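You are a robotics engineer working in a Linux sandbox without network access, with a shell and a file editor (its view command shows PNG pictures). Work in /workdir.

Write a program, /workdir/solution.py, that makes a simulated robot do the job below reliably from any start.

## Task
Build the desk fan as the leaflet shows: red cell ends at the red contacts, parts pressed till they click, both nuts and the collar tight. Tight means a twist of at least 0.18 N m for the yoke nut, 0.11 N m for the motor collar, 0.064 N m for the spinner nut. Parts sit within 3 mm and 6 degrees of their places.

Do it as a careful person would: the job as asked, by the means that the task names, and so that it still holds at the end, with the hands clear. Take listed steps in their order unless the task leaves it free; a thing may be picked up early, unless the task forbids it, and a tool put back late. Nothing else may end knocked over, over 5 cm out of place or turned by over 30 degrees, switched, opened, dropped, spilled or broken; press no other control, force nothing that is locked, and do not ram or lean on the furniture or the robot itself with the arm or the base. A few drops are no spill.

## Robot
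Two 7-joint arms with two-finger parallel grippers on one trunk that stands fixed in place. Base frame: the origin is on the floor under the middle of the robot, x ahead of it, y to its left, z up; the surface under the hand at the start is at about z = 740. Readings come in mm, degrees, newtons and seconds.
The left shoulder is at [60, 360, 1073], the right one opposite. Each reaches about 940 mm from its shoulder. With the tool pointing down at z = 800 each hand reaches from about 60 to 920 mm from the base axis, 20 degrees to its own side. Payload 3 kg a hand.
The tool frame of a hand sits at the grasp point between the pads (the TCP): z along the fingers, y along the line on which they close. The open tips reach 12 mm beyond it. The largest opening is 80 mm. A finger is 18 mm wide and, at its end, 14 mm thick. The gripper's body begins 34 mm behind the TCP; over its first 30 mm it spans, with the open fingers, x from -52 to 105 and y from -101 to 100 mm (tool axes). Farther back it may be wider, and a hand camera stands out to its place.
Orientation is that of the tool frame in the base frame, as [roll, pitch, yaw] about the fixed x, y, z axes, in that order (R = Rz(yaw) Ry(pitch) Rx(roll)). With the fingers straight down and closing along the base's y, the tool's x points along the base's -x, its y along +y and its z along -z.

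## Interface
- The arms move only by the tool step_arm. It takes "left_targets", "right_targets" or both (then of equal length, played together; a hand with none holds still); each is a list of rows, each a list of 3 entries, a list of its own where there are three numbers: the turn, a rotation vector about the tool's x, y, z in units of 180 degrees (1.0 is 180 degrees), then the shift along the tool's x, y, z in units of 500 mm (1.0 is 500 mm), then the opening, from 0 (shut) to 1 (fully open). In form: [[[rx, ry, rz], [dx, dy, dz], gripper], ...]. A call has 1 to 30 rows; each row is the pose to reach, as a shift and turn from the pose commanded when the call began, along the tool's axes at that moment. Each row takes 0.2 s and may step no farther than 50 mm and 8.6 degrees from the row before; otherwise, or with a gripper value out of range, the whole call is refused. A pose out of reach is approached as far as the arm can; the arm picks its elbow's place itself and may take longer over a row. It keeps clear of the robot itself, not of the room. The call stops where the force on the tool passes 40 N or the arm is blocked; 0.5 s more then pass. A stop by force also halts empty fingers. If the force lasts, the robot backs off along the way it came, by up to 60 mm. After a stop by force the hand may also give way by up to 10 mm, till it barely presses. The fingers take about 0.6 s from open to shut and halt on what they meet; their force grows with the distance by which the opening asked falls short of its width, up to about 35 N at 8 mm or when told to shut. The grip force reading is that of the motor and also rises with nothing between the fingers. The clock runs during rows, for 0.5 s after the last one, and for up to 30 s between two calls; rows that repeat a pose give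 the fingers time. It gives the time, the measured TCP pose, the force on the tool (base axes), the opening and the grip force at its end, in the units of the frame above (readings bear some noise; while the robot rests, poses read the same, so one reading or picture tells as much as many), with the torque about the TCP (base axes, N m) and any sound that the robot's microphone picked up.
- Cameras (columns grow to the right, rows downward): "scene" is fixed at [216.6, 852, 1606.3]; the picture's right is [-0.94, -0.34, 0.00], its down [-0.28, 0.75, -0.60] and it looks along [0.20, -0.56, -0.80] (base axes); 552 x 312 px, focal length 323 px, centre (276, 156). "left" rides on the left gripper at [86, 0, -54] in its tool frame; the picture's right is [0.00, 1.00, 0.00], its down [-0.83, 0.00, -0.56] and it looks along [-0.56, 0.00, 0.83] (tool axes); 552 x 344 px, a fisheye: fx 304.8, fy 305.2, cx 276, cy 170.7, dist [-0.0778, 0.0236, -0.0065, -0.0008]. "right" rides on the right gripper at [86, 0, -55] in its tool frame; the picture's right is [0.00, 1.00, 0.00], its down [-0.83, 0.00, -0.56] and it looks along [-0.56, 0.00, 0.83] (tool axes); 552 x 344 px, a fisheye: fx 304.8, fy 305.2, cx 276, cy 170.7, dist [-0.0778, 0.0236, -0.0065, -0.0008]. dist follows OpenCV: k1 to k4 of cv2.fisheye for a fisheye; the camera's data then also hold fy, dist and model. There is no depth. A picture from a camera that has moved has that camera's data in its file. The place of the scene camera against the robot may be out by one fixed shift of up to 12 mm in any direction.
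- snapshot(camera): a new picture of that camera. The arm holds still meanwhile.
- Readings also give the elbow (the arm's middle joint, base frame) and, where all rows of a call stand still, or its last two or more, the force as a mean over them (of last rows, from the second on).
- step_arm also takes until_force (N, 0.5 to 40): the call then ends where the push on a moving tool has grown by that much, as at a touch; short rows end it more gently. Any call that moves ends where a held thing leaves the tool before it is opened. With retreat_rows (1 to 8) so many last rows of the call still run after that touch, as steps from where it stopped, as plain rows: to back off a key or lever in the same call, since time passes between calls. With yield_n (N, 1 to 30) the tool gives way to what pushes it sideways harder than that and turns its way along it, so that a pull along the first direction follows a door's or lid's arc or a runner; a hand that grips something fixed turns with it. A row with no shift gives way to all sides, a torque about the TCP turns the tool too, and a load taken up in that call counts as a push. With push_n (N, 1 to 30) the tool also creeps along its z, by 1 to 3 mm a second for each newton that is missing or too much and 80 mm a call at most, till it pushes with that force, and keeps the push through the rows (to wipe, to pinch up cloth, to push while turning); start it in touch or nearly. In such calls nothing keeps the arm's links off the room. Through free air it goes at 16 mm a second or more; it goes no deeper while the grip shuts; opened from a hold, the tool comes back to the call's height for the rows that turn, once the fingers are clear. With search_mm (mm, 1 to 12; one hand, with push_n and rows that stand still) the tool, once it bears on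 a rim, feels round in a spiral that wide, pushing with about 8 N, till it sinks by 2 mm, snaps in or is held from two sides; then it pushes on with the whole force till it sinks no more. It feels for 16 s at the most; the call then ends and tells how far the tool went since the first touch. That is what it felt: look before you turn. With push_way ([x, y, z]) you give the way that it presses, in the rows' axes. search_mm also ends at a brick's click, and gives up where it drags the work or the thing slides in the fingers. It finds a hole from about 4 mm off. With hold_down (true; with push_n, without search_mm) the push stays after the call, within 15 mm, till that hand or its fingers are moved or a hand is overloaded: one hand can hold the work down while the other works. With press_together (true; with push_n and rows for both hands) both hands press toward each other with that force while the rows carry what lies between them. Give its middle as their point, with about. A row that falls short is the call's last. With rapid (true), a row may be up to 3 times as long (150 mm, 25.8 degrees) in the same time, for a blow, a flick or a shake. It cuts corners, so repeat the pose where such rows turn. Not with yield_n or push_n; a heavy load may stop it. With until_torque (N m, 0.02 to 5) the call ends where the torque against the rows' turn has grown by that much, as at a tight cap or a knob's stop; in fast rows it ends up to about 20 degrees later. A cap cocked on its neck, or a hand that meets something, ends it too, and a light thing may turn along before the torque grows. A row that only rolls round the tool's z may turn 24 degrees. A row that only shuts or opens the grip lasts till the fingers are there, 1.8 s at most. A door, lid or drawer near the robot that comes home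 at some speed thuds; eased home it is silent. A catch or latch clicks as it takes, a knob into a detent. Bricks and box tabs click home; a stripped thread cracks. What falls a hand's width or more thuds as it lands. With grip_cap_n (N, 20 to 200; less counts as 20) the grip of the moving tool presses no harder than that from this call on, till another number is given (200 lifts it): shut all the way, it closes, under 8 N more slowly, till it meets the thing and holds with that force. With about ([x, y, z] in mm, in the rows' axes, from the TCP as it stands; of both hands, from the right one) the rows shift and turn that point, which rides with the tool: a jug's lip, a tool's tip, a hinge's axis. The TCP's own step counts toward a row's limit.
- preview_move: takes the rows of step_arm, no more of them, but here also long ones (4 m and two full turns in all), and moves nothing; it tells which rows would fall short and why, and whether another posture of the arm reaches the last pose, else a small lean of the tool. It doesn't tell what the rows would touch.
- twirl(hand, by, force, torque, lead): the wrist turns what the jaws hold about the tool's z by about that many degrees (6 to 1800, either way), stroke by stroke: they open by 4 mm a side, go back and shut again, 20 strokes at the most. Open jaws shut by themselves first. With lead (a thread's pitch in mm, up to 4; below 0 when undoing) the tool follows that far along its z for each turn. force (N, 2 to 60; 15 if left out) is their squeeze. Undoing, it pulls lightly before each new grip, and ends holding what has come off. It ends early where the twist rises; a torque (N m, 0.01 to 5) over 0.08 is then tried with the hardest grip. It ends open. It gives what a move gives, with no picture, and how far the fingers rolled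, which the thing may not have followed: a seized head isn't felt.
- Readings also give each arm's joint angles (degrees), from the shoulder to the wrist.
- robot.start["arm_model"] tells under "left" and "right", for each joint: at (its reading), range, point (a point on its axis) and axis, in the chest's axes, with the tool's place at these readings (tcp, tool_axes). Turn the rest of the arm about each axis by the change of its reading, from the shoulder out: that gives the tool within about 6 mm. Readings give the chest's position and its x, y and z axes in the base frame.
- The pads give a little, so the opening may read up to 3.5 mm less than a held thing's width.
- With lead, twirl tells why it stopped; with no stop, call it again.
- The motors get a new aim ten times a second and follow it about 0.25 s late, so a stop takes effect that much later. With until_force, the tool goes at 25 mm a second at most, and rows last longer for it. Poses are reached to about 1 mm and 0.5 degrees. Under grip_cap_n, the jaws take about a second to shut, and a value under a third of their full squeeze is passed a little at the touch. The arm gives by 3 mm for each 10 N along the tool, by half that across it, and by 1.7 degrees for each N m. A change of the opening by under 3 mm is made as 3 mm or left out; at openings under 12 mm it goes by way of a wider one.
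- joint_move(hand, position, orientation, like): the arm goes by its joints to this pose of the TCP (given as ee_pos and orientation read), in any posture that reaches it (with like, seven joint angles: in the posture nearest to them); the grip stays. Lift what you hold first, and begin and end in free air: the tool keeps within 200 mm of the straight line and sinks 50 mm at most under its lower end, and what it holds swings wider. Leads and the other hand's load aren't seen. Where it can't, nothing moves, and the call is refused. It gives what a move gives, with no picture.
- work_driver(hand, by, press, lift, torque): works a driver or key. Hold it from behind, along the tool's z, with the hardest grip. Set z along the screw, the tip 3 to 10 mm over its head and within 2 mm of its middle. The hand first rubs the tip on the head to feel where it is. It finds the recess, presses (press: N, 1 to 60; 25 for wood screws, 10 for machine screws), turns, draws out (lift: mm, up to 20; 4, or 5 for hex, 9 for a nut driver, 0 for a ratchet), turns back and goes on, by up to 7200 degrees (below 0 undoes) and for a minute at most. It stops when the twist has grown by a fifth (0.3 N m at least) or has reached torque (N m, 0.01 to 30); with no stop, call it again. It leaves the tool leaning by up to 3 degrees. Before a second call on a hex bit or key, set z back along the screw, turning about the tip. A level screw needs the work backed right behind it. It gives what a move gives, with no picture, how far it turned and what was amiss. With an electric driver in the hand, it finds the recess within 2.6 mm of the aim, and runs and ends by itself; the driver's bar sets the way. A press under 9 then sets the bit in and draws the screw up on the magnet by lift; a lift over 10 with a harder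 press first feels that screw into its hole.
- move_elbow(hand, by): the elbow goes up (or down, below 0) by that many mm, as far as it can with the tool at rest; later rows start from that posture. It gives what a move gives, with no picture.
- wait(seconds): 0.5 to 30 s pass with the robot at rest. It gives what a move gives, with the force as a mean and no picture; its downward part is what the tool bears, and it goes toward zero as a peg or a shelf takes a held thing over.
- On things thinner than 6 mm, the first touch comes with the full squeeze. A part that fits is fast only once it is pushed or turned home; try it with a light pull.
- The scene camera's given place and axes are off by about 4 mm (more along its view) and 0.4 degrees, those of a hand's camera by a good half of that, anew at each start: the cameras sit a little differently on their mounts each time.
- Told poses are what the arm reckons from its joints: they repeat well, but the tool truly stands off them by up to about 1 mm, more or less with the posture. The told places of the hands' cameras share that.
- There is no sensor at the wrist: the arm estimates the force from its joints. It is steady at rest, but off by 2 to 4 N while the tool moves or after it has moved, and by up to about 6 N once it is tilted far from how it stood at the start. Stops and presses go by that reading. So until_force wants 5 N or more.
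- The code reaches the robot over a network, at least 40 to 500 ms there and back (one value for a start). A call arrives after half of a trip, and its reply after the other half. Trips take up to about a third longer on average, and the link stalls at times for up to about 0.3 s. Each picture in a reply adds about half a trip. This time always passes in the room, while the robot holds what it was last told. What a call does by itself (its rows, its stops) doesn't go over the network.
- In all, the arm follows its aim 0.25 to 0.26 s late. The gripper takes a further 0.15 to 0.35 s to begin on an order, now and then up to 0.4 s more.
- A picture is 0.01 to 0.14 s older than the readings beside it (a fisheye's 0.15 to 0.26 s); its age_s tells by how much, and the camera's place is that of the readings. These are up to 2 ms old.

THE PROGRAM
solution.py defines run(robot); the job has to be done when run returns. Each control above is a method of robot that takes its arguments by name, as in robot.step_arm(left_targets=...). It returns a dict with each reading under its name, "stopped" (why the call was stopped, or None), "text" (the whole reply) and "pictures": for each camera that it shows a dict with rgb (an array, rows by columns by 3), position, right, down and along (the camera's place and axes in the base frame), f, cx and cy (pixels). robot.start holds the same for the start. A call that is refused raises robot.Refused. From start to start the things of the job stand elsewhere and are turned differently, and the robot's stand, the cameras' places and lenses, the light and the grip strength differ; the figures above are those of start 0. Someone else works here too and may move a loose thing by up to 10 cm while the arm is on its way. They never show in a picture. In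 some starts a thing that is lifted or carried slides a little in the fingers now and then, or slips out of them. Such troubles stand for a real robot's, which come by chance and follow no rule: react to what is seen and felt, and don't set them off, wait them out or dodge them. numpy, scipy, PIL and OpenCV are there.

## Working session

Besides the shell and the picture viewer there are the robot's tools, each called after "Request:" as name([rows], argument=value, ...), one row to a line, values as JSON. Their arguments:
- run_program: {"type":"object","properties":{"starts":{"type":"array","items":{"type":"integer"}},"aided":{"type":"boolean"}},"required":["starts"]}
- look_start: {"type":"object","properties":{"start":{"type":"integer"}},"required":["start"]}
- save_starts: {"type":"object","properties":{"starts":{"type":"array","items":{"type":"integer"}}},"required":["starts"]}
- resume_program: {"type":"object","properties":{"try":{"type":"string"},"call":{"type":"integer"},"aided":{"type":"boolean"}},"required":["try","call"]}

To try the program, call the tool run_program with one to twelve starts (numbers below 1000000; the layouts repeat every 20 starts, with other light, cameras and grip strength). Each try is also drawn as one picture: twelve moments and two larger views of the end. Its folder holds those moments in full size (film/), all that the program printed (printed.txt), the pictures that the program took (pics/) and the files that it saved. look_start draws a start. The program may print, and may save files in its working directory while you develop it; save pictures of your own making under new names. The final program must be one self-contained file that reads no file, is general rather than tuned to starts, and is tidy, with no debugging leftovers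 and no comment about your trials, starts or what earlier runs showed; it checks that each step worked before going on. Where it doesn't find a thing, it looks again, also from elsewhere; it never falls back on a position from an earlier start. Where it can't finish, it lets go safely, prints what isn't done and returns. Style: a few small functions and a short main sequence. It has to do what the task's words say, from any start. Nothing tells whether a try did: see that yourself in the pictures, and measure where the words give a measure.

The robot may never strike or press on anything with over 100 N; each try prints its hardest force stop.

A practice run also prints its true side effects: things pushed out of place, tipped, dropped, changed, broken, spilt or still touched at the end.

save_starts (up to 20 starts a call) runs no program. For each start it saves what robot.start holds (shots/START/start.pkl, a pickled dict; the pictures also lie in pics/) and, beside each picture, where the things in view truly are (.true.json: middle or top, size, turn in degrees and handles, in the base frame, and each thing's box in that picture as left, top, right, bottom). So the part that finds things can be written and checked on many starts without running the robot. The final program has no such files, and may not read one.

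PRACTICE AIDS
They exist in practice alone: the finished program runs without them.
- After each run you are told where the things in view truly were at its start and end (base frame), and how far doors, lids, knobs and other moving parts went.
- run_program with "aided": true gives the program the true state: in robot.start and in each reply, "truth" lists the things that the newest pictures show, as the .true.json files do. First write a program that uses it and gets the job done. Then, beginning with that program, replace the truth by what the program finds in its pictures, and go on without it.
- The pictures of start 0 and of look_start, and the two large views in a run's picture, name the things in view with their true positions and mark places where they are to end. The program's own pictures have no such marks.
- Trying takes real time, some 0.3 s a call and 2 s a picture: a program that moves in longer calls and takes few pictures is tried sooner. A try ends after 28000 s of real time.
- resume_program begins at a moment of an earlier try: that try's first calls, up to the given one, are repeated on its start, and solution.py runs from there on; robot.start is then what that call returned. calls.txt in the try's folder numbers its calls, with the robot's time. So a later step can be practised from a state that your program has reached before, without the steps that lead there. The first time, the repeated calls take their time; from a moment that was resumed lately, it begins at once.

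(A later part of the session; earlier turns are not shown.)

```bash
cd /workdir && cat src/a_geom.py src/b_kin.py src/c_hand.py
```

```text
"""Builds the desk fan in the leaflet's order.

Each part is modelled as a few cylinders and boxes, which are fitted to the pictures of the hands' cameras.
A part is found, turned upright if need be, set on its seat, and pressed till it clicks or screwed down till
it is tight. After a setback the robot lets go, looks over the table again and repeats the step.
"""
from collections import namedtuple
from contextlib import suppress
from functools import cached_property
from itertools import islice, product

import numpy as np
import cv2
from scipy import ndimage
from scipy.optimize import linear_sum_assignment
from scipy.spatial import cKDTree
from scipy.spatial.transform import Rotation

TABLE = 740.4  # the top of the mat
HIGH = 1050.0  # a height at which a hand is clear of everything
UP = np.array([0.0, 0.0, 1.0])


class Trouble(Exception):
    """A step did not work as it should."""


def check(condition, trouble):
    if not condition:
        raise Trouble(trouble)


# ---------------------------------------------------------------- poses (4 x 4, mm and degrees)

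def shift(x=0.0, y=0.0, z=0.0):
    pose = np.eye(4)
    pose[:3, 3] = x, y, z
    return pose


def turn(x=0.0, y=0.0, z=0.0):
    """The turn about the given rotation vector."""
    pose = np.eye(4)
    pose[:3, :3] = cv2.Rodrigues(np.radians([float(x), float(y), float(z)]))[0]
    return pose


def inv(pose):
    back = np.eye(4)
    back[:3, :3] = pose[:3, :3].T
    back[:3, 3] = -pose[:3, :3].T @ pose[:3, 3]
    return back


def apply(pose, points):
    return np.asarray(points, float) @ pose[:3, :3].T + pose[:3, 3]


def rotvec(pose):
    return Rotation.from_matrix(pose[:3, :3]).as_rotvec(degrees=True)


def heading(pose):
    return np.degrees(np.arctan2(pose[1, 0], pose[0, 0]))


def lean(pose):
    """How far the z axis of a pose is from upright."""
    return np.degrees(np.arccos(np.clip(pose[2, 2], -1, 1)))


def wrap(angle, period=360.0):
    return (angle + period / 2) % period - period / 2


def raised(pose, by):
    return shift(z=by) @ pose


def at_height(pose, z):
    return raised(pose, z - pose[2, 3])


def apart(a, b):
    return float(np.linalg.norm(a[:3, 3] - b[:3, 3]))


def angle_between(a, b):
    return float(np.linalg.norm(rotvec(inv(a) @ b)))


DOWN = np.diag([-1.0, 1.0, -1.0, 1.0])


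def swing_and_twist(tool):
    """Splits a tool pose into its tilt from straight down and its yaw."""
    axis = np.cross(-UP, tool[:3, 2])
    size = np.linalg.norm(axis)
    swing = axis / max(size, 1e-9) * np.degrees(np.arctan2(size, -tool[2, 2]))
    return swing, heading(turn(*-swing) @ tool @ DOWN)


def upright(tool):
    return shift(*tool[:3, 3]) @ turn(z=swing_and_twist(tool)[1]) @ DOWN


def rolls(tool, angle):
    """Poses that roll a tool about its own axis."""
    count = int(np.ceil(abs(angle) / 23.5))
    return [tool @ turn(z=angle * (k + 1) / count) for k in range(count)]


def between(start, goal, step=45.0):
    """Poses on the straight way to the goal."""
    change = rotvec(inv(start) @ goal)
    count = int(np.ceil(max(apart(start, goal) / step, np.linalg.norm(change) / 8) - 1e-6))
    return [shift(*(goal[:3, 3] - start[:3, 3]) * s) @ start @ turn(*change * s) for s in np.linspace(0, 1, count + 1)[1:]]

# ---------------------------------------------------------------- the arms

class Chain:
    """The joints of one arm, to know beforehand what it can reach."""

    def __init__(self, model, chest):
        self.at, self.range = np.array(model["at"]), np.array(model["range"])
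        self.points = np.array(model["point"]) + chest
        self.axes = np.array(model["axis"]) / np.linalg.norm(model["axis"], axis=1, keepdims=True)
        self.cross = np.array([np.cross(np.eye(3), axis) for axis in self.axes])
        self.tool = shift(*(np.array(model["tcp"]) + chest))
        self.tool[:3, :3] = Rotation.from_matrix(np.array(model["tool_axes"]).T).as_matrix()
        self.shoulder = self.points[0]
        self.sense = np.sign(self.axes[0, 2])

    def forward(self, joints):
        """The tool's pose, and a point on each joint's axis with that axis."""
        angles = np.radians(joints - self.at)[:, None, None]
        turns = np.eye(3) + np.sin(angles) * self.cross + (1 - np.cos(angles)) * self.cross @ self.cross
        pose, points, axes = np.eye(4), np.empty((7, 3)), np.empty((7, 3))
        for k, (rotation, point) in enumerate(zip(turns, self.points)):
            points[k], axes[k] = pose[:3, :3] @ point + pose[:3, 3], pose[:3, :3] @ self.axes[k]
            pose[:3, :3] = pose[:3, :3] @ rotation
            pose[:3, 3] = points[k] - pose[:3, :3] @ point
        return pose @ self.tool, points, axes

    def solve(self, goal, joints, rounds=25):
        """The posture near the given one that reaches the goal well inside the joints' limits, or None."""
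        for _ in range(rounds):
            pose, points, axes = self.forward(joints)
            miss = np.r_[(goal[:3, 3] - pose[:3, 3]) / 300, cv2.Rodrigues(goal[:3, :3] @ pose[:3, :3].T)[0].ravel()]
            if np.abs(miss).max() < 3e-3:
                return joints
            jacobian = np.vstack([np.cross(axes, pose[:3, 3] - points).T / 300, axes.T])
            change = jacobian.T @ np.linalg.solve(jacobian @ jacobian.T + 1e-3 * np.eye(6), miss)
            joints = joints + np.degrees(change) * min(1, 0.5 / np.abs(change).max())
            joints = np.clip(joints, self.range[:, 0] + 2, self.range[:, 1] - 2)
        return None

    def track(self, poses, joints):
        for pose in poses:
            joints = None if joints is None else self.solve(pose, joints, 8)
        return joints

    def bearing(self, pose):
        offset = pose[:2, 3] - self.shoulder[:2]
        return np.degrees(np.arctan2(offset[1], offset[0]))

    def arc(self, start, goal, long_way):
        """Tool poses that lead round the shoulder to the goal, the wrist rolling the short or the long way."""
        def polar(pose):
            local = turn(z=-self.bearing(pose)) @ shift(*-self.shoulder) @ pose
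            swing, yaw = swing_and_twist(local)
            return np.r_[self.bearing(pose), local[:3, 3], swing, yaw]

        def pose_at(p):
            return shift(*self.shoulder) @ turn(z=p[0]) @ shift(*p[1:4]) @ turn(*p[4:7]) @ turn(z=p[7]) @ DOWN

        first, change = polar(start), polar(goal) - polar(start)
        change[7] = wrap(change[7]) - long_way * np.copysign(360.0, wrap(change[7]))
        samples = [pose_at(first + s * change) for s in np.linspace(0, 1, 9)]
        count = int(8 * max(max(apart(a, b) / 46, angle_between(a, b) / 8.2) for a, b in zip(samples, samples[1:]))) + 1
        return [pose_at(first + change * (k + 1) / count) for k in range(count)]

    def route(self, joints, start, goal, height):
        """Poses that lead up to a height, round to the goal and down, if the arm can follow them."""
        first, last = at_height(start, height), at_height(goal, height)
        for rise, over in ((first, last), (upright(first), upright(last))):
            for long_way in (False, True):
                across = between(first, rise) + self.arc(rise, over, long_way) + between(over, last)
                legs = between(start, first), across, between(last, goal)
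                if self.track(sum(legs, []), joints) is not None:
                    return legs
        return None

    def posture(self, goal):
        """The elbow-up posture for a tool pose, or None."""
        bearing = self.bearing(goal)
        roll = wrap(self.sense * (bearing - swing_and_twist(goal)[1]) - self.range[6].mean()) + self.range[6].mean()
        far = np.clip((np.linalg.norm(goal[:2, 3] - self.shoulder[:2]) - 400) / 400, -0.5, 1)
        return self.solve(goal, np.array([self.sense * bearing, 10 + 45 * far, 0, 145 - 85 * far, 0, 30 + 40 * far, roll]))

    def slack(self, joints):
        """How many degrees a posture keeps from the nearest limit, a stretched elbow being one."""
        if joints is None:
            return -1.0
        return min((joints - self.range[:, 0]).min(), (self.range[:, 1] - joints).min(), (joints[3] - 40) / 2)

    def strain(self, tool):
        """How awkward a tool pose is: the wrist rolled far or nearly straight, or the elbow swung aside."""
        joints = self.posture(tool)
        if joints is None:
            return np.inf
        return abs(joints[6] - self.range[6].mean()) / 10 + 2 * max(0, 18 - joints[5]) + abs(joints[2]) / 3



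# ---------------------------------------------------------------- the hands

GIVE = 0.38  # mm that a hand lags behind its aim for each newton of its push


class Hand:
    """One arm with its gripper and camera. All goals are tool poses in the base frame."""

    def __init__(self, robot, side):
        self.robot, self.side = robot, side
        self.chain = Chain(robot.start["arm_model"][side], np.array(robot.start["chest position"]))
        self.mount_error, self.clicks = np.eye(4), 0
        self.held = self.hold = self.held_width = self.way_back = None
        self.read(robot.start)
        self.aim = self.pose
        self.opening = 80.0 if self.width > 78 else 0.0

    def listen(self, reply):
        self.clicks += (reply.get("heard") or "").count("snap")
        return reply

    def read(self, reply):
        value = lambda name: np.array(reply[f"{self.side}_{name}"], float)
        self.pose = shift(*value("ee_pos"))
        self.pose[:3, :3] = Rotation.from_euler("xyz", value("orientation"), degrees=True).as_matrix()
        self.joints, self.width = value("joint angles"), float(value("gripper_width"))
        self.force, self.torque = value("ft_force"), value("torque")
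        return self.listen(reply)

    def is_at(self, goal):
        return apart(self.pose, goal) < 4 and angle_between(self.pose, goal) < 2.5

    def check_hold(self):
        if self.held and self.opening == 0 and self.width < 0.6 * self.held_width:
            part, self.held = self.held, None
            part.pose, part.tumbled = part.rested(self.pose @ self.hold), True
            raise Trouble(f"the {part.name} slipped out of the fingers")

    def play(self, poses, opening=None, **options):
        """Runs through the poses, one a row, and tells whether it came to their end."""
        openings = np.broadcast_to(self.opening if opening is None else np.clip(opening, 0, 80), len(poses))
        for first in range(0, len(poses), 30):
            batch = list(zip(poses, openings))[first:first + 30]
            rows = [[(rotvec(step) / 180).tolist(), (step[:3, 3] / 500).tolist(), float(width) / 80]
                    for pose, width in batch for step in [inv(self.aim) @ pose]]
            stopped = self.read(self.robot.step_arm(**{f"{self.side}_targets": rows}, **options))["stopped"]
            last, self.opening = batch[-1]
            self.aim = self.pose if stopped else shift(*last[:3, 3]) @ turn(*rotvec(last))
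            if "push_n" in options and not stopped:
                self.aim = at_height(self.aim, self.pose[2, 3] - GIVE * max(self.force[2], 0))
            self.check_hold()
            if stopped:
                return False
        return True

    def go(self, goal, rest=0, step=45, **options):
        return self.play((between(self.aim, goal, step) or [goal]) + [goal] * rest, **options)

    def rise(self, by, **options):
        return self.go(raised(self.aim, by), **options)

    def grip(self, opening):
        self.play([self.aim], opening)

    def push(self, force, rows=5, **options):
        """Pushes straight down for a while."""
        self.play([self.aim] * rows, push_n=force, push_way=(-self.aim[2, :3]).tolist(), **options)

    def eased(self):
        """The aim at which the hand stays where it is without pushing."""
        return at_height(self.aim, self.pose[2, 3])

    def lower(self, goal, force=9, step=45):
        """Goes to the goal or as far as a touch lets it. A touch that is only felt once doesn't count."""
        for _ in range(4):
            before = self.pose
            if self.go(goal, step=step, until_force=force):
                return True
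            if apart(before, self.pose) < 0.8:
                break
        return False

    def approach(self, goal):
        """Comes down on the goal gently, and on the last bit makes up for what the arm lags behind its aim."""
        return self.lower(raised(goal, 7)) and self.lower(goal @ inv(self.pose) @ self.aim, step=1.5)

    def hover(self, goal):
        """Brings what it holds exactly to a pose. The arm ignores tiny steps, so it corrects in little hops."""
        self.lower(goal @ inv(self.hold))
        for _ in range(4):
            miss = (goal - self.pose @ self.hold)[:2, 3]
            if np.hypot(*miss) < 0.3:
                break
            aim = shift(*0.7 * miss) @ self.aim
            self.play([raised(aim, 6), raised(aim, 6), raised(aim, 3), aim])

    def swing(self, goal):
        """Goes by the joints, high over the table, into the elbow-up posture above the goal."""
        top = at_height(goal, max(HIGH, goal[2, 3]))
        over = next((tool for tool in [top, *between(top, upright(top))] if self.chain.posture(tool) is not None), None)
        check(over is not None, "a pose is out of reach")
        joints = self.chain.posture(over)
        self.aim = self.pose
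        self.rise(max(0, HIGH - self.aim[2, 3]))
        angles = Rotation.from_matrix(over[:3, :3]).as_euler("xyz", degrees=True)
        reply = self.read(self.robot.joint_move(hand=self.side, position=over[:3, 3].tolist(), orientation=angles.tolist(), like=joints.tolist()))
        self.aim = self.pose if reply["stopped"] else over
        self.check_hold()

    def load(self):
        return [(self.held.shape, self.pose @ self.hold)] if self.held else []

    def look(self):
        picture = self.listen(self.robot.snapshot(camera=self.side))["pictures"][self.side]
        return View(dict(picture, tool=self.pose, width=self.width), self.mount_error, self.load())
```

```bash
cd /workdir && cat src/d_see.py src/e_parts.py
```

```text
# ---------------------------------------------------------------- pictures and shapes

MAT, TEAL, GREEN, BLUE, RED, YELLOW, ORANGE, WHITE, PALE, GREY, BLACK = (1 << k for k in range(11))
CREAM, DULL, NOT_MAT = WHITE | PALE, PALE | GREY | BLACK, 2 * BLACK - 1 - MAT
STEEL = WHITE | DULL


def name_paints(rgb):
    """The paint of each pixel, judged against the green mat."""
    red, green, blue = np.moveaxis(rgb + 1, -1, 0)
    greenish = (green > 1.25 * red) & (green > blue)
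    mat = np.median(rgb[greenish], axis=0) + 1 if greenish.sum() > 2000 else np.array([50.0, 85.0, 78.0])
    greener, bluer = (green - red) / (mat[1] - mat[0]), (blue - green + mat[1] - mat[2]) / (mat[1] - mat[0])
    like = ((np.abs(greener - 1) < 0.4) & (np.abs(bluer) < 0.3)).astype(np.float32)
    greener *= (cv2.blur(like, (91, 91)) + 0.05) / (cv2.blur(like * greener, (91, 91)) + 0.05)
    warmth, hue = 1 - blue / red, (green - blue) / np.maximum(red - blue, 1)
    rules = {BLUE: (bluer > 0.5) & (blue > 1.3 * red), GREEN: (greener > 0.9) & (bluer < -0.55), TEAL: greener > 1.33, MAT: greener > 0.42,
             RED: (red > 1.25 * green) & (hue < 0.27), ORANGE: (warmth > 0.3) & (hue < 0.54), YELLOW: (warmth > 0.3) | (warmth > 0.15) & (hue > 0.9),
             WHITE: green > 2.1 * mat[1], PALE: green > 1.55 * mat[1], BLACK: green < 0.65 * mat[1]}
    return np.select(list(rules.values()), list(rules), GREY)


class View:
    """A picture of a hand's fisheye camera. load: shapes, with their poses, that stand in its way."""

    def __init__(self, picture, mount_error, load=()):
        self.rgb = picture["rgb"].astype(np.float32)
        self.smooth = cv2.GaussianBlur(self.rgb, (0, 0), 0.7)
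        self.told = shift(*picture["position"])
        self.told[:3, :3] = Rotation.from_matrix(np.array([picture[k] for k in ("right", "down", "along")]).T).as_matrix()
        self.pose = self.told @ mount_error
        self.focal, self.centre = np.array([picture["f"], picture["fy"]]), np.array([picture["cx"], picture["cy"]]) - 0.5
        self.dist = picture["dist"]
        self.tool, self.width, self.load = picture["tool"], picture["width"], load

    @property
    def eye(self):
        return self.pose[:3, 3]

    def project(self, points):
        local = (points - self.eye) @ self.pose[:3, :3]
        off_axis = np.hypot(local[..., 0], local[..., 1]) + 1e-9
        angle = np.minimum(np.arctan2(off_axis, local[..., 2]), 1.3)
        bent = angle * np.polyval([*self.dist[::-1], 1], angle ** 2)
        return self.centre + self.focal * local[..., :2] * (bent / off_axis)[..., None]

    def sees(self, points, margin=4):
        """Which points lie in the picture and not behind the fingers."""
        u, v = np.moveaxis(self.project(points), -1, 0)
        inside = (np.abs(u - 275.5) < 276 - margin) & (np.abs(v - 171.5) < 172 - margin) & (np.hypot(u - 276, v - 171) < 305)
        local, eye = apply(inv(self.tool), points), apply(inv(self.tool), self.eye)
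        for solid in fingers(self.width) if np.any(inside & (v > 200)) else ():
            inside &= ~solid.hides(local, eye)
        return inside

    @cached_property
    def paint_map(self):
        return name_paints(self.smooth)

    def paints(self, points, offsets=None):
        """The paints seen at points; with offsets, for each of these small shifts along the table."""
        pixels = self.project(points)
        if offsets is not None:
            pixels = pixels + np.tensordot(offsets, [self.project(points + step) - pixels for step in np.eye(3)[:2]], 1)
        u, v = np.moveaxis(np.rint(pixels).astype(int), -1, 0)
        return self.paint_map[v.clip(0, 343), u.clip(0, 551)]

    def colours(self, pixels):
        flat = pixels.reshape(-1, 2).astype(np.float32)
        grid = np.pad(flat, ((0, -len(flat) % 1000), (0, 0))).reshape(-1, 1000, 2)
        found = cv2.remap(self.smooth, grid, None, cv2.INTER_LINEAR, borderMode=cv2.BORDER_REPLICATE)
        return found.reshape(-1, 3)[:len(flat)].reshape(*pixels.shape[:-1], 3)


def spaced(low, high, step):
    return np.linspace(low, high, int(np.ceil((high - low) / step)) + 1)


def slab(start, way, low, high):
    """Where along rays a coordinate enters and leaves an interval."""
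    way = np.where(np.abs(way) < 1e-9, 1e-9, way)
    a, b = (low - start) / way, (high - start) / way
    return np.minimum(a, b), np.maximum(a, b)


class Round:
    """A cylinder or tube along z. Its edges to look for: t(op), b(ottom), s(ides), i(nner top)."""

    def __init__(self, radius, bottom, top, edges="tbs", bore=0.0, at=(0.0, 0.0)):
        self.radius, self.bottom, self.top, self.edges, self.bore = radius, bottom, top, edges, bore
        self.at = np.array([*at, 0.0])

    def outline(self, eye):
        lines = []
        for mark, radius, z in (("t", self.radius, self.top), ("b", self.radius, self.bottom), ("i", self.bore, self.top)):
            if mark in self.edges or mark == "b" and "s" in self.edges and eye[2] < z:
                a = np.linspace(0, 2 * np.pi, int(np.clip(radius * 4, 12, 140)), endpoint=False)
                ring = np.c_[np.cos(a), np.sin(a), 0 * a]
                lines.append((self.at + radius * ring + z * UP, np.cross(UP, ring)))
        if "s" in self.edges:
            x, y, _ = eye - self.at
            z = np.linspace(self.bottom, self.top, int((self.top - self.bottom) / 1.5) + 3)[1:-1, None]
            for side in (-1, 1) if np.hypot(x, y) > self.radius else ():
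                a = np.arctan2(y, x) + side * np.arccos(self.radius / np.hypot(x, y))
                lines.append((self.at + self.radius * np.array([np.cos(a), np.sin(a), 0]) + z * UP, UP + 0 * z))
        return lines

    def hides(self, points, eye):
        start, way = points - self.at, eye - points

        def within(radius):
            a, b = (way[..., :2] ** 2).sum(-1) + 1e-9, (start[..., :2] * way[..., :2]).sum(-1)
            half = np.sqrt(np.maximum(b * b - a * ((start[..., :2] ** 2).sum(-1) - radius ** 2), 0))
            return (-b - half) / a, (-b + half) / a

        (enter, leave), (near, far) = slab(start[..., 2], way[..., 2], self.bottom + 0.1, self.top - 0.1), within(self.radius - 0.1)
        enter, leave = np.maximum(np.maximum(enter, near), 0), np.minimum(np.minimum(leave, far), 1)
        near, far = within(self.bore + 0.1 if self.bore else 0)
        return (enter < leave) & ~((near <= enter) & (leave <= far))

    def distance(self, points):
        out = np.linalg.norm((points - self.at)[:, :2], axis=1)
        radial = np.maximum(out - self.radius, self.bore - out if self.bore else -np.inf)
        return np.maximum(radial, np.maximum(self.bottom - points[:, 2], points[:, 2] - self.top))

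    def surface(self, step):
        rings = [(r, z) for r in spaced(self.bore, self.radius, step) for z in spaced(self.bottom, self.top, step)
                 if r in (self.bore, self.radius) or z in (self.bottom, self.top)]
        return self.at + [(r * np.cos(a), r * np.sin(a), z) for r, z in rings for a in spaced(0, 2 * np.pi, step / max(r, 1.5 * step))]


class Block:
    """A box. Its edges to look for: those along x, y and z; with t, those of the top alone."""

    def __init__(self, x, y, z, edges="xyz"):
        self.low, self.high = np.sort([x, y, z]).T.astype(float)
        self.edges = edges

    def outline(self, eye):
        lines = []
        for axis in (k for k in range(3) if "xyz"[k] in self.edges):
            count = int(np.clip((self.high - self.low)[axis] / 1.5, 1, 30)) + 2
            for corner in range(4):
                points = np.tile(np.where(np.roll([0, corner & 1, corner >> 1], axis), self.high, self.low), (count - 2, 1))
                points[:, axis] = np.linspace(self.low[axis], self.high[axis], count)[1:-1]
                if "t" not in self.edges or axis == 2 or points[0, 2] == self.high[2]:
                    lines.append((points, np.eye(3)[axis] + 0 * points))
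        return lines

    def hides(self, points, eye):
        enter, leave = slab(points, eye - points, self.low + 0.1, self.high - 0.1)
        return np.maximum(enter.max(-1), 0) < np.minimum(leave.min(-1), 1)

    def distance(self, points):
        return np.maximum(self.low - points, points - self.high).max(1)

    def surface(self, step):
        grid = np.stack(np.meshgrid(*(spaced(a, b, step) for a, b in zip(self.low, self.high))), -1).reshape(-1, 3)
        return grid[self.distance(grid) > -1e-6]


def fingers(width):
    """What the fingers hide from the camera, in the tool frame."""
    inner = width / 2
    return [Block(x, side * np.array(y), z) for side in (-1, 1) for x, y, z in (
        ((-10, 10), (inner - 0.5, inner + 16), (-12, 13)), ((-12, 12), (inner + 3, inner + 30), (-40, -9)))]


def finger_edges(width):
    """The clear edges on the camera's side of the fingers, in the tool frame."""
    lines = ((8.1, -3.5), (8.1, 7.0)), ((12.95, -3.5), (12.95, 7.0)), ((9.3, 8.65), (11.8, 8.65))
    points, tangents = [], []
    for side in (-1, 1):
        for line in lines:
            a, b = (np.array([10.85, side * (width / 2 + y), z]) for y, z in line)
            points.append(np.linspace(a, b, 16))
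            tangents.append(np.tile((b - a) / np.linalg.norm(b - a), (16, 1)))
    return np.vstack(points), np.vstack(tangents)


def shown(view, points, items):
    """Which points a view shows in spite of some shapes, given with their poses."""
    seen = view.sees(points)
    for shape, pose in [*items, *view.load]:
        local, eye = apply(inv(pose), points), apply(inv(pose), view.eye)
        for solid in shape:
            seen &= ~solid.hides(local, eye)
    return seen


def visible_edges(shape, pose, view, others=()):
    """Points on a shape's edges that the view shows, and their directions, in the shape's frame."""
    eye = apply(inv(pose), view.eye)
    points, tangents = (np.vstack(column) for column in zip(*[line for solid in shape for line in solid.outline(eye)]))
    seen = shown(view, apply(pose, points), [(shape, pose), *others])
    return points[seen], tangents[seen]


def painted(paint, *solids):
    """Gives solids their paint, and some points at which to look for it."""
    for solid in solids:
        points = solid.surface(np.ptp(solid.surface(8), axis=0).max() / 13)
        solid.paint, solid.marks = paint, points[np.random.default_rng(0).permutation(len(points))[:150]]
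    return list(solids)


def paint_share(items, views, others=(), offsets=None):
    """How far the solids in view show their paints."""
    solids = [(solid, pose) for shape, pose in items for solid in shape]
    points = np.vstack([apply(pose, solid.marks) for solid, pose in solids])
    owner = np.repeat(np.arange(len(solids)), [len(solid.marks) for solid, _ in solids])
    wanted, right, count = np.array([solid.paint for solid, _ in solids])[owner], 0, 0
    for view in views:
        seen = np.flatnonzero(shown(view, points, [*items, *others]))
        seen = seen[::1 + len(seen) // 400]
        owns = np.eye(len(solids), dtype=np.float32)[owner[seen]]
        count += owns.sum(0)
        right += (view.paints(points[seen], offsets) & wanted[seen] > 0) @ owns
    return (np.sum(right / (count + 3), axis=-1) + 0.01) / (np.sum(count / (count + 3)) + 0.02)


def across(view, points, tangents):
    """The pixels of edge points, and the unit steps along and across their edges."""
    pixels = view.project(points)
    along = view.project(points + 0.1 * tangents) - pixels
    along /= np.linalg.norm(along, axis=-1, keepdims=True) + 1e-9
    return pixels, along, along[..., ::-1] * [1, -1]


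def find_edges(view, points, tangents, reach):
    """For each edge point, how many pixels aside the picture has an edge, and how clear that one is."""
    pixels, along, normal = across(view, points, tangents)
    steps = np.arange(-reach - 1.5, reach + 1.6, 0.5)
    profile = sum(view.colours((pixels + k * along)[:, None] + steps[:, None] * normal[:, None]) for k in (-1, 0, 1)) / 3
    slope = np.linalg.norm(profile[:, 4:] - profile[:, :-4], axis=2) / 2
    peaks = np.where((slope[:, 1:-1] >= slope[:, :-2]) & (slope[:, 1:-1] > slope[:, 2:]), slope[:, 1:-1], 0)
    best = np.argmax(np.sqrt(peaks) * np.exp(-0.5 * (steps[3:-3] / reach) ** 2), axis=1)
    left, top, right = (slope[np.arange(len(best)), best + k] for k in range(3))
    offset = steps[best + 3] + 0.25 * (left - right) / np.minimum(left - 2 * top + right, -1e-6)
    clear = np.clip((peaks.max(1) > 0) * (top - 1.5) / 8, 0, 1)
    return np.clip(offset, -reach - 1, reach + 1), clear, normal


def edge_equations(view, pose, points, tangents, reach, pivot):
    """A row for each edge point: its pixels' change with the pivot's six motions and the camera's six,
    then the change that the picture asks for, then its weight."""
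    points = apply(pose, points)
    offset, clear, normal = find_edges(view, points, tangents @ pose[:3, :3].T, reach)
    pull = np.stack([((view.project(points + e) - view.project(points - e)) * normal).sum(1) for e in np.eye(3) / 2], 1)
    moved, seen_from = (np.c_[pull @ frame[:3, :3], np.radians(np.cross(points - frame[:3, 3], pull)) @ frame[:3, :3]]
                        for frame in (pivot, view.pose))
    return np.c_[moved, -seen_from, offset, clear]


def fit(items, views, freedom, others=(), pivot=None, reaches=(6, 4, 3, 2, 2), mount_freedom=0.0):
    """Moves shapes, given with their poses, as one body onto the edges in the views.

    freedom: how far it may be off along and about the pivot's axes. With mount_freedom, the camera's place
    on the hand is found as well. Returns the motion, the share of the edges that are there, and their length."""
    pivot = shift(*items[0][1][:3, 3]) if pivot is None else pivot
    spread = np.maximum(np.r_[freedom, np.broadcast_to(mount_freedom, 6)], 1e-3)
    motion, total, share = np.eye(4), np.zeros(12), 0.5
    edges = [(view, pose, *visible_edges(shape, pose, view, [*items[:k], *items[k + 1:], *others]))
             for view in views for k, (shape, pose) in enumerate(items)]
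    for reach in reaches:
        table = [edge_equations(view, motion @ pose, points, tangents, reach, motion @ pivot)
                 for view, pose, points, tangents in edges if len(points)]
        for view in views if np.any(mount_freedom) else ():
            table.append(edge_equations(view, view.tool, *finger_edges(view.width), reach, pivot) * (np.arange(14) >= 6))
        if not table:
            break
        table = np.vstack(table)
        rows, offsets, weights, step = table[:, :12], table[:, 12], table[:, 13], np.zeros(12)
        for scale in (reach, reach / 2, reach / 4, reach / 4):
            trust = weights / (1 + ((offsets - rows @ step) / scale) ** 2) ** 2
            step = np.linalg.solve(rows.T @ (rows * trust[:, None]) + np.diag(spread ** -2.0),
                                   rows.T @ (trust * offsets) - total / spread ** 2)
        total += step
        share = (2 + np.sum((np.abs(offsets - rows @ step) < 1.0) * np.minimum(1, 3 * weights))) / (4 + len(weights))
        motion = motion @ pivot @ shift(*step[:3]) @ turn(*step[3:6]) @ inv(pivot)
        for view in views if np.any(mount_freedom) else ():
            view.pose = view.pose @ shift(*step[6:9]) @ turn(*step[9:])
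    return motion, share, sum(len(points) for _, _, points, _ in edges)


# ---------------------------------------------------------------- the parts (mm, z = 0 where they stand)

ANY_YAW, ALONG_Y, ALONG_X = tuple(range(0, 360, 15)), (0, 180), (90, 270)
SIDES, TILTS = (-1, 1), (0, 15, -15, 30, -30, 45)

# The twist that is tight, the thread's turns, the height of the grip for turning, and a push with which the
# foot holds well over that twist before it slips on the mat.
Thread = namedtuple("Thread", "twist turns grip push")
# For a part that can topple: the grip along x for tipping it, the rim that only one of its ends shows,
# the turns about x in which it can rest, and how many of these are likely without a fall.
Side = namedtuple("Side", "point width rim tilts usual", defaults=(None, (0, 90, 180), 1))


class Part:
    """A part, and what the leaflet says about it.

    onto, seat: the part that takes it, and its pose in that part's frame. entry: how far above its seat it
    begins to engage. grips: point, width and tool yaws. spins: the turns about z that make no difference.
    press: the hardest push with which it is to be clicked home. short: the fingers leave it so far above its
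    seat, to be pressed or screwed down from there. beds: the heights at which the axis of a rod may lie."""

    def __init__(self, name, shape, onto=None, seat=np.eye(4), entry=0.0, grips=(), spins=ANY_YAW,
                 press=0, short=0.0, thread=None, side=None, beds=(), grain=3.5):
        self.name, self.shape, self.onto, self.seat, self.entry = name, shape, onto, seat, entry
        self.grips, self.spins, self.press, self.short, self.thread = grips, spins, press, short, thread
        self.side, self.beds, self.tilts = side, beds, TILTS[:1] if thread else TILTS
        self.hangs = any(np.hypot(*point[:2]) > 40 for point, _, _ in grips)
        self.cloud = np.vstack([solid.surface(grain) for solid in shape])
        self.pose, self.riders = None, []
        self.fast = self.seated = self.tumbled = False
        self.turned = 0.0

    @property
    def item(self):
        return self.shape, self.pose

    @property
    def home(self):
        return self.onto.pose @ self.seat

    @property
    def body(self):
        """The part itself and what is known to sit on it as it should."""
        return [self] + [rider for rider in self.riders if rider.fast or rider.seated]

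    def items(self, pose):
        """The shapes of its body, with their poses, if it were at a pose."""
        return [(self.shape, pose)] + [(rider.shape, pose @ inv(self.pose) @ rider.pose) for rider in self.body[1:]]

    def points(self):
        return np.vstack([apply(part.pose, part.cloud) for part in (self, *self.riders)])

    def move_to(self, pose):
        for rider in self.riders:
            rider.pose = pose @ inv(self.pose) @ rider.pose
        self.pose = pose

    def stage(self, pose):
        """0 where it stands, 1 on its side, 2 upside down."""
        return int(lean(pose) + 45) // 90 if self.side else 0

    def rested(self, pose):
        """The same pose, but just touching the table."""
        return raised(pose, TABLE - apply(pose, self.cloud)[:, 2].min())

    def attitudes(self):
        """The ways in which it may rest on the table, but for its place and yaw."""
        if self.beds:
            return [shift(z=TABLE + bed) @ turn(x=-90) for bed in self.beds]
        tilts = self.side.tilts[:None if self.tumbled else self.side.usual] if self.side else (0,)
        return [self.rested(turn(x=tilt)) for tilt in tilts]

    def rests(self):
        """The ways in which it may rest on the table, in small steps of yaw."""
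        step = 6 if self.cloud[:, 0].max() > 60 and self.spins != ANY_YAW else 15
        return [turn(z=yaw) @ attitude for attitude in self.attitudes()
                for yaw in range(0, 360 // len(self.spins) if abs(attitude[2, 2]) > 0.9 else 360, step)]

    def nearest_rest(self, pose):
        rests = [shift(*pose[:2, 3]) @ turn(z=heading(pose)) @ attitude for attitude in self.attitudes()]
        return min(rests, key=lambda rest: apart(rest, pose) + angle_between(rest, pose))

    def is_aloft(self):
        """Whether it lies on something else than the table."""
        rest = self.nearest_rest(self.pose)
        return apart(rest, self.pose) > 3.5 or angle_between(rest, self.pose) > 8

    def settle(self):
        if not self.is_aloft():
            self.move_to(self.nearest_rest(self.pose))


def make_parts():
    """The foot, then the other parts in the leaflet's order."""
    def ring(radius, z=0):
        return Round(radius, z, z, "t")

    def contacts(y):
        return (Block((29 * s, 41.1 * s), (y - 0.7, y + 0.7), (4.2, 18.7)) for s in SIDES)

    foot = Part("foot", painted(CREAM | YELLOW, Round(68.1, 3.9, 10.8, "tb", 62.4), Round(65, 10.8, 13.8, "i", 62.4), Round(64, 0, 4.2, ""))
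                + painted(STEEL, Round(8.85, 4.2, 37), Round(3.9, 37, 58, "s"), *contacts(-30.3))
                + painted(RED | ORANGE, *contacts(38.2)), grips=[((0, 0, 33), 17.7, ANY_YAW)], spins=(0,))
    board = Part("board", painted(GREY | CREAM, Block((13.1, 24.9), (-5.9, 5.9), (1.6, 11.7)), Round(2.4, 11.7, 26.5, "ts", at=(19, 0)))
                 + painted(GREY | BLACK, Block((-24.9, -13.1), (-5.9, 5.9), (1.6, 11.7)), Round(1.2, 11.7, 27.2, "s", at=(-19, 0)))
                 + painted(BLUE, Block((-27, 27), (-7.9, 7.9), (0, 1.6))),
                 foot, shift(0, -44.1, 9.2), 6, [((0, 0, 18), 50, ALONG_X)], (0,), press=30,
                 side=Side((0, 0, 13), 53.6, None, (0, 101, -101), 3))
    cells = [Part("cell", painted(GREEN, Round(9.2, -32.4, 21.5)) + painted(RED, Round(9.2, 21.5, 32.4)),
                  foot, shift(35 * s, 4, 14.7) @ turn(x=-90), 7, [((0, -13, 0), 65, ALONG_Y)], (0,),
                  press=30, short=5, beds=(13.5, 9.2)) for s in SIDES]
    weight = Part("weight", painted(DULL, Round(18.55, 0, 18, "tbsi", 9.3)), foot, shift(z=4.6), 53,
                  [((0, 0, 22), 36.8, ANY_YAW)], side=Side((0, 0, 15), 36.8, None, (0, 90)))
    cover = Part("cover", painted(CREAM | YELLOW, Round(68.1, 0, 14.9, "tb"), Block((-13.15, 13.15), (-13.15, 13.15), (14.9, 27.8), "xyt"))
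                 + painted(STEEL | MAT, Round(9.9, 14.9, 27.81, "t"))
                 + painted(BLACK | GREY | MAT, *(Round(4.1, 16.2, 16.5, "t", at=(19 * s, -44.05)) for s in SIDES)),
                 foot, shift(z=11.9), 32, [((0, 0, 30.2), 27.5, ALONG_X + ALONG_Y)], (0,), press=30)
    button = Part("button", painted(TEAL, Round(6.5, 0, 7.3, "ts"), Round(5.2, 7.3, 9, "t")), board, shift(-19, 0, 21.7), 6.5,
                  [((0, 0, 13.5), 13, ANY_YAW)], press=18, side=Side((0, 5.5, 8), 13, ring(2.1)))
    knob = Part("knob", painted(YELLOW, Round(10.4, 0, 10.2, "ts"), Round(9.4, 10.2, 12.1, "t")), board, shift(19, 0, 21.3), 6.5,
                [((0, 0, 14), 21, ANY_YAW)], press=30, side=Side((0, 3, 11), 21, ring(3.9)))
    yoke = Part("yoke", painted(TEAL, *(solid for s in SIDES for solid in (
        Block((-21.2, 21.2), (14.3 * s, 21.2 * s), (0, 10.7)), Block((14.3 * s, 21.2 * s), (-14.3, 14.3), (0, 10.7), "y"),
        Block((21.2 * s, 78 * s), (-12.2, 12.2), (0, 10.7), "x"), Block((78 * s, 86 * s), (-12, 12), (0, 73.4)),
        *(Block((78 * s, 86 * s), (5.3 * t, 12 * t), (73.4, 95.3)) for t in SIDES)))),
        cover, shift(z=17), 14, [((82 * s, 0, 68), 24.2, (90 - 90 * s,)) for s in SIDES], (0, 180),
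        side=Side((82, 0, 60), 8, None, (0, 96)))
    nut = Part("yoke nut", painted(DULL, Round(20, 0, 14.7, "tb"), Round(18.3, 14.7, 17.2, "t")), foot, shift(z=41.6), 10,
               [((0, 0, 15), 40, ANY_YAW)], short=7.5, thread=Thread(0.18, 6, 21, 12), side=Side((0, 0, 14), 40, ring(4.1)))
    drum = Part("drum", painted(CREAM | GREY | YELLOW | ORANGE, Round(70.1, 14.8, 69, "tbi", 67.7), Round(20.6, 0, 21.5, "ti", 16.65), Round(62, 0, 10, ""),
                                *(Block((70.1 * s, 86.3 * s), (-5.2, 5.2), (38.8, 49.2)) for s in SIDES)),
                yoke, shift(z=36), 24, [((0, 69 * s, 62), 2.5, ALONG_Y) for s in SIDES], (0, 180), press=30)
    caps = [Part("cap", painted(DULL, Block((-15.5, 15.5), (-7.2, 7.2), (0, 13.7)), Block((-15.1, 15.1), (-6.9, 6.9), (13.7, 21.8))),
                 yoke, shift(82 * s, 0, 85.5) @ turn(z=90), 14, [((0, 0, 18), 31, ALONG_X)], (0, 180), press=18,
                 side=Side((0, 0, 16), 31, Block((-12.2, 12.2), (-4.2, 4.2), (0, 0), "xy"), usual=2)) for s in SIDES]
    motor = Part("motor", painted(STEEL, Round(15.9, 0, 25.4), Round(15.91, 8.3, 20.3, "tb"), Round(2.9, 31.4, 64, "s"))
                 + painted(YELLOW | ORANGE, Round(8, 25.4, 31.4)), drum, shift(z=3.5), 15.5,
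                 [((0, 0, 31.7), 32, ANY_YAW)], press=30, short=3, side=Side((0, 0, 17), 32, None, (0, 90), 2))
    collar = Part("collar", painted(DULL, Round(25.45, 0, 18.9, "tb", 9.3), Round(24.65, 18.9, 19.8, "ti", 9.3)), drum, shift(z=14), 5,
                  [((0, 0, 21.5), 51, ANY_YAW)], short=5, thread=Thread(0.11, 3, 25.5, 7), side=Side((0, 0, 14), 51, ring(22)))
    rotor = Part("rotor", painted(TEAL, Round(16.2, 0, 22.4, "ti", 3.2)) + painted(TEAL | MAT, Round(60, 2, 15, "", 16.2)),
                 motor, shift(z=34), 31, [((0, 0, 29), 33.3, ANY_YAW)])
    spinner = Part("spinner nut", painted(ORANGE, Round(11.5, 0, 9.2, "ts"), Round(9.9, 9.2, 11, "t")), motor, shift(z=58), 2.5,
                   [((0, 0, 13.5), 23, ANY_YAW)], short=6, thread=Thread(0.064, 6, 16, 6), side=Side((0, 3, 11), 23, ring(3.2)))
    guard = Part("guard", painted(CREAM, Round(70.1, 4, 7.4, "t", 63.8), Round(66, 0, 8.7, "i", 63.8), Round(20.95, 8, 20.7, "ti", 13.6))
                 + painted(STEEL | MAT, Round(63.8, 0, 7.4, "")), drum, shift(z=65), 6, [((0, 0, 27), 41.6, ANY_YAW)], press=30)
    badge = Part("badge", painted(YELLOW, Round(12.9, 0, 8.2, "ts"), Round(11.05, 8.2, 10.9, "t")),
                 guard, shift(z=17), 6, [((0, 0, 15.5), 25, ANY_YAW)], press=30, short=4, side=Side((0, 2, 10), 25, ring(10.9, 10.9)))
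    return [foot, board, *cells, weight, cover, button, knob, yoke, nut, drum, *caps, motor, collar, rotor, spinner, guard, badge]


def make_fixtures():
    """The leaflet's stand and the cells' tray."""
    return [Part("leaflet", painted(STEEL, Block((0, 1), (-210, 210), (0, 297)), Block((1, 110), (-208, 208), (70, 250), "")), grain=12),
            Part("tray", painted(STEEL, Block((-42, 42), (-24, 24), (0, 9), "")))]


CAMERA, GAZE = np.array([86.0, 0.0, -54.5]), np.array([-0.563, 0.0, 0.827])
HAND_BODY = [Block((-20, 20), (-102, 102), (-68, -34.5), ""), Block((-30, 30), (-104, 104), (-125, -68), ""),
             Block((-46, 46), (-46, 46), (-170, -100), ""),
             Block((-55, -27), (-20, 20), (-100, -43.5), ""), Block((20, 100), (-20, 20), (-102, -66), ""),
             Block((72, 99), (-20, 20), (-66, -47), ""), Block((72, 109), (-20, 20), (-85, -56), "")]


def finger_shape(opening):
    inner = opening / 2
    return [Block((-x, x), (s * inner, s * (inner + y)), z, "") for s in SIDES for x, y, z in (
        (9, 14.5, (2, 12)), (10, 19, (-10, 2)), (11, 27, (-35, -10)))]


WIDE_HAND = HAND_BODY + [Block((-9, 9), (-60, 60), (-35, 12), "")]
```

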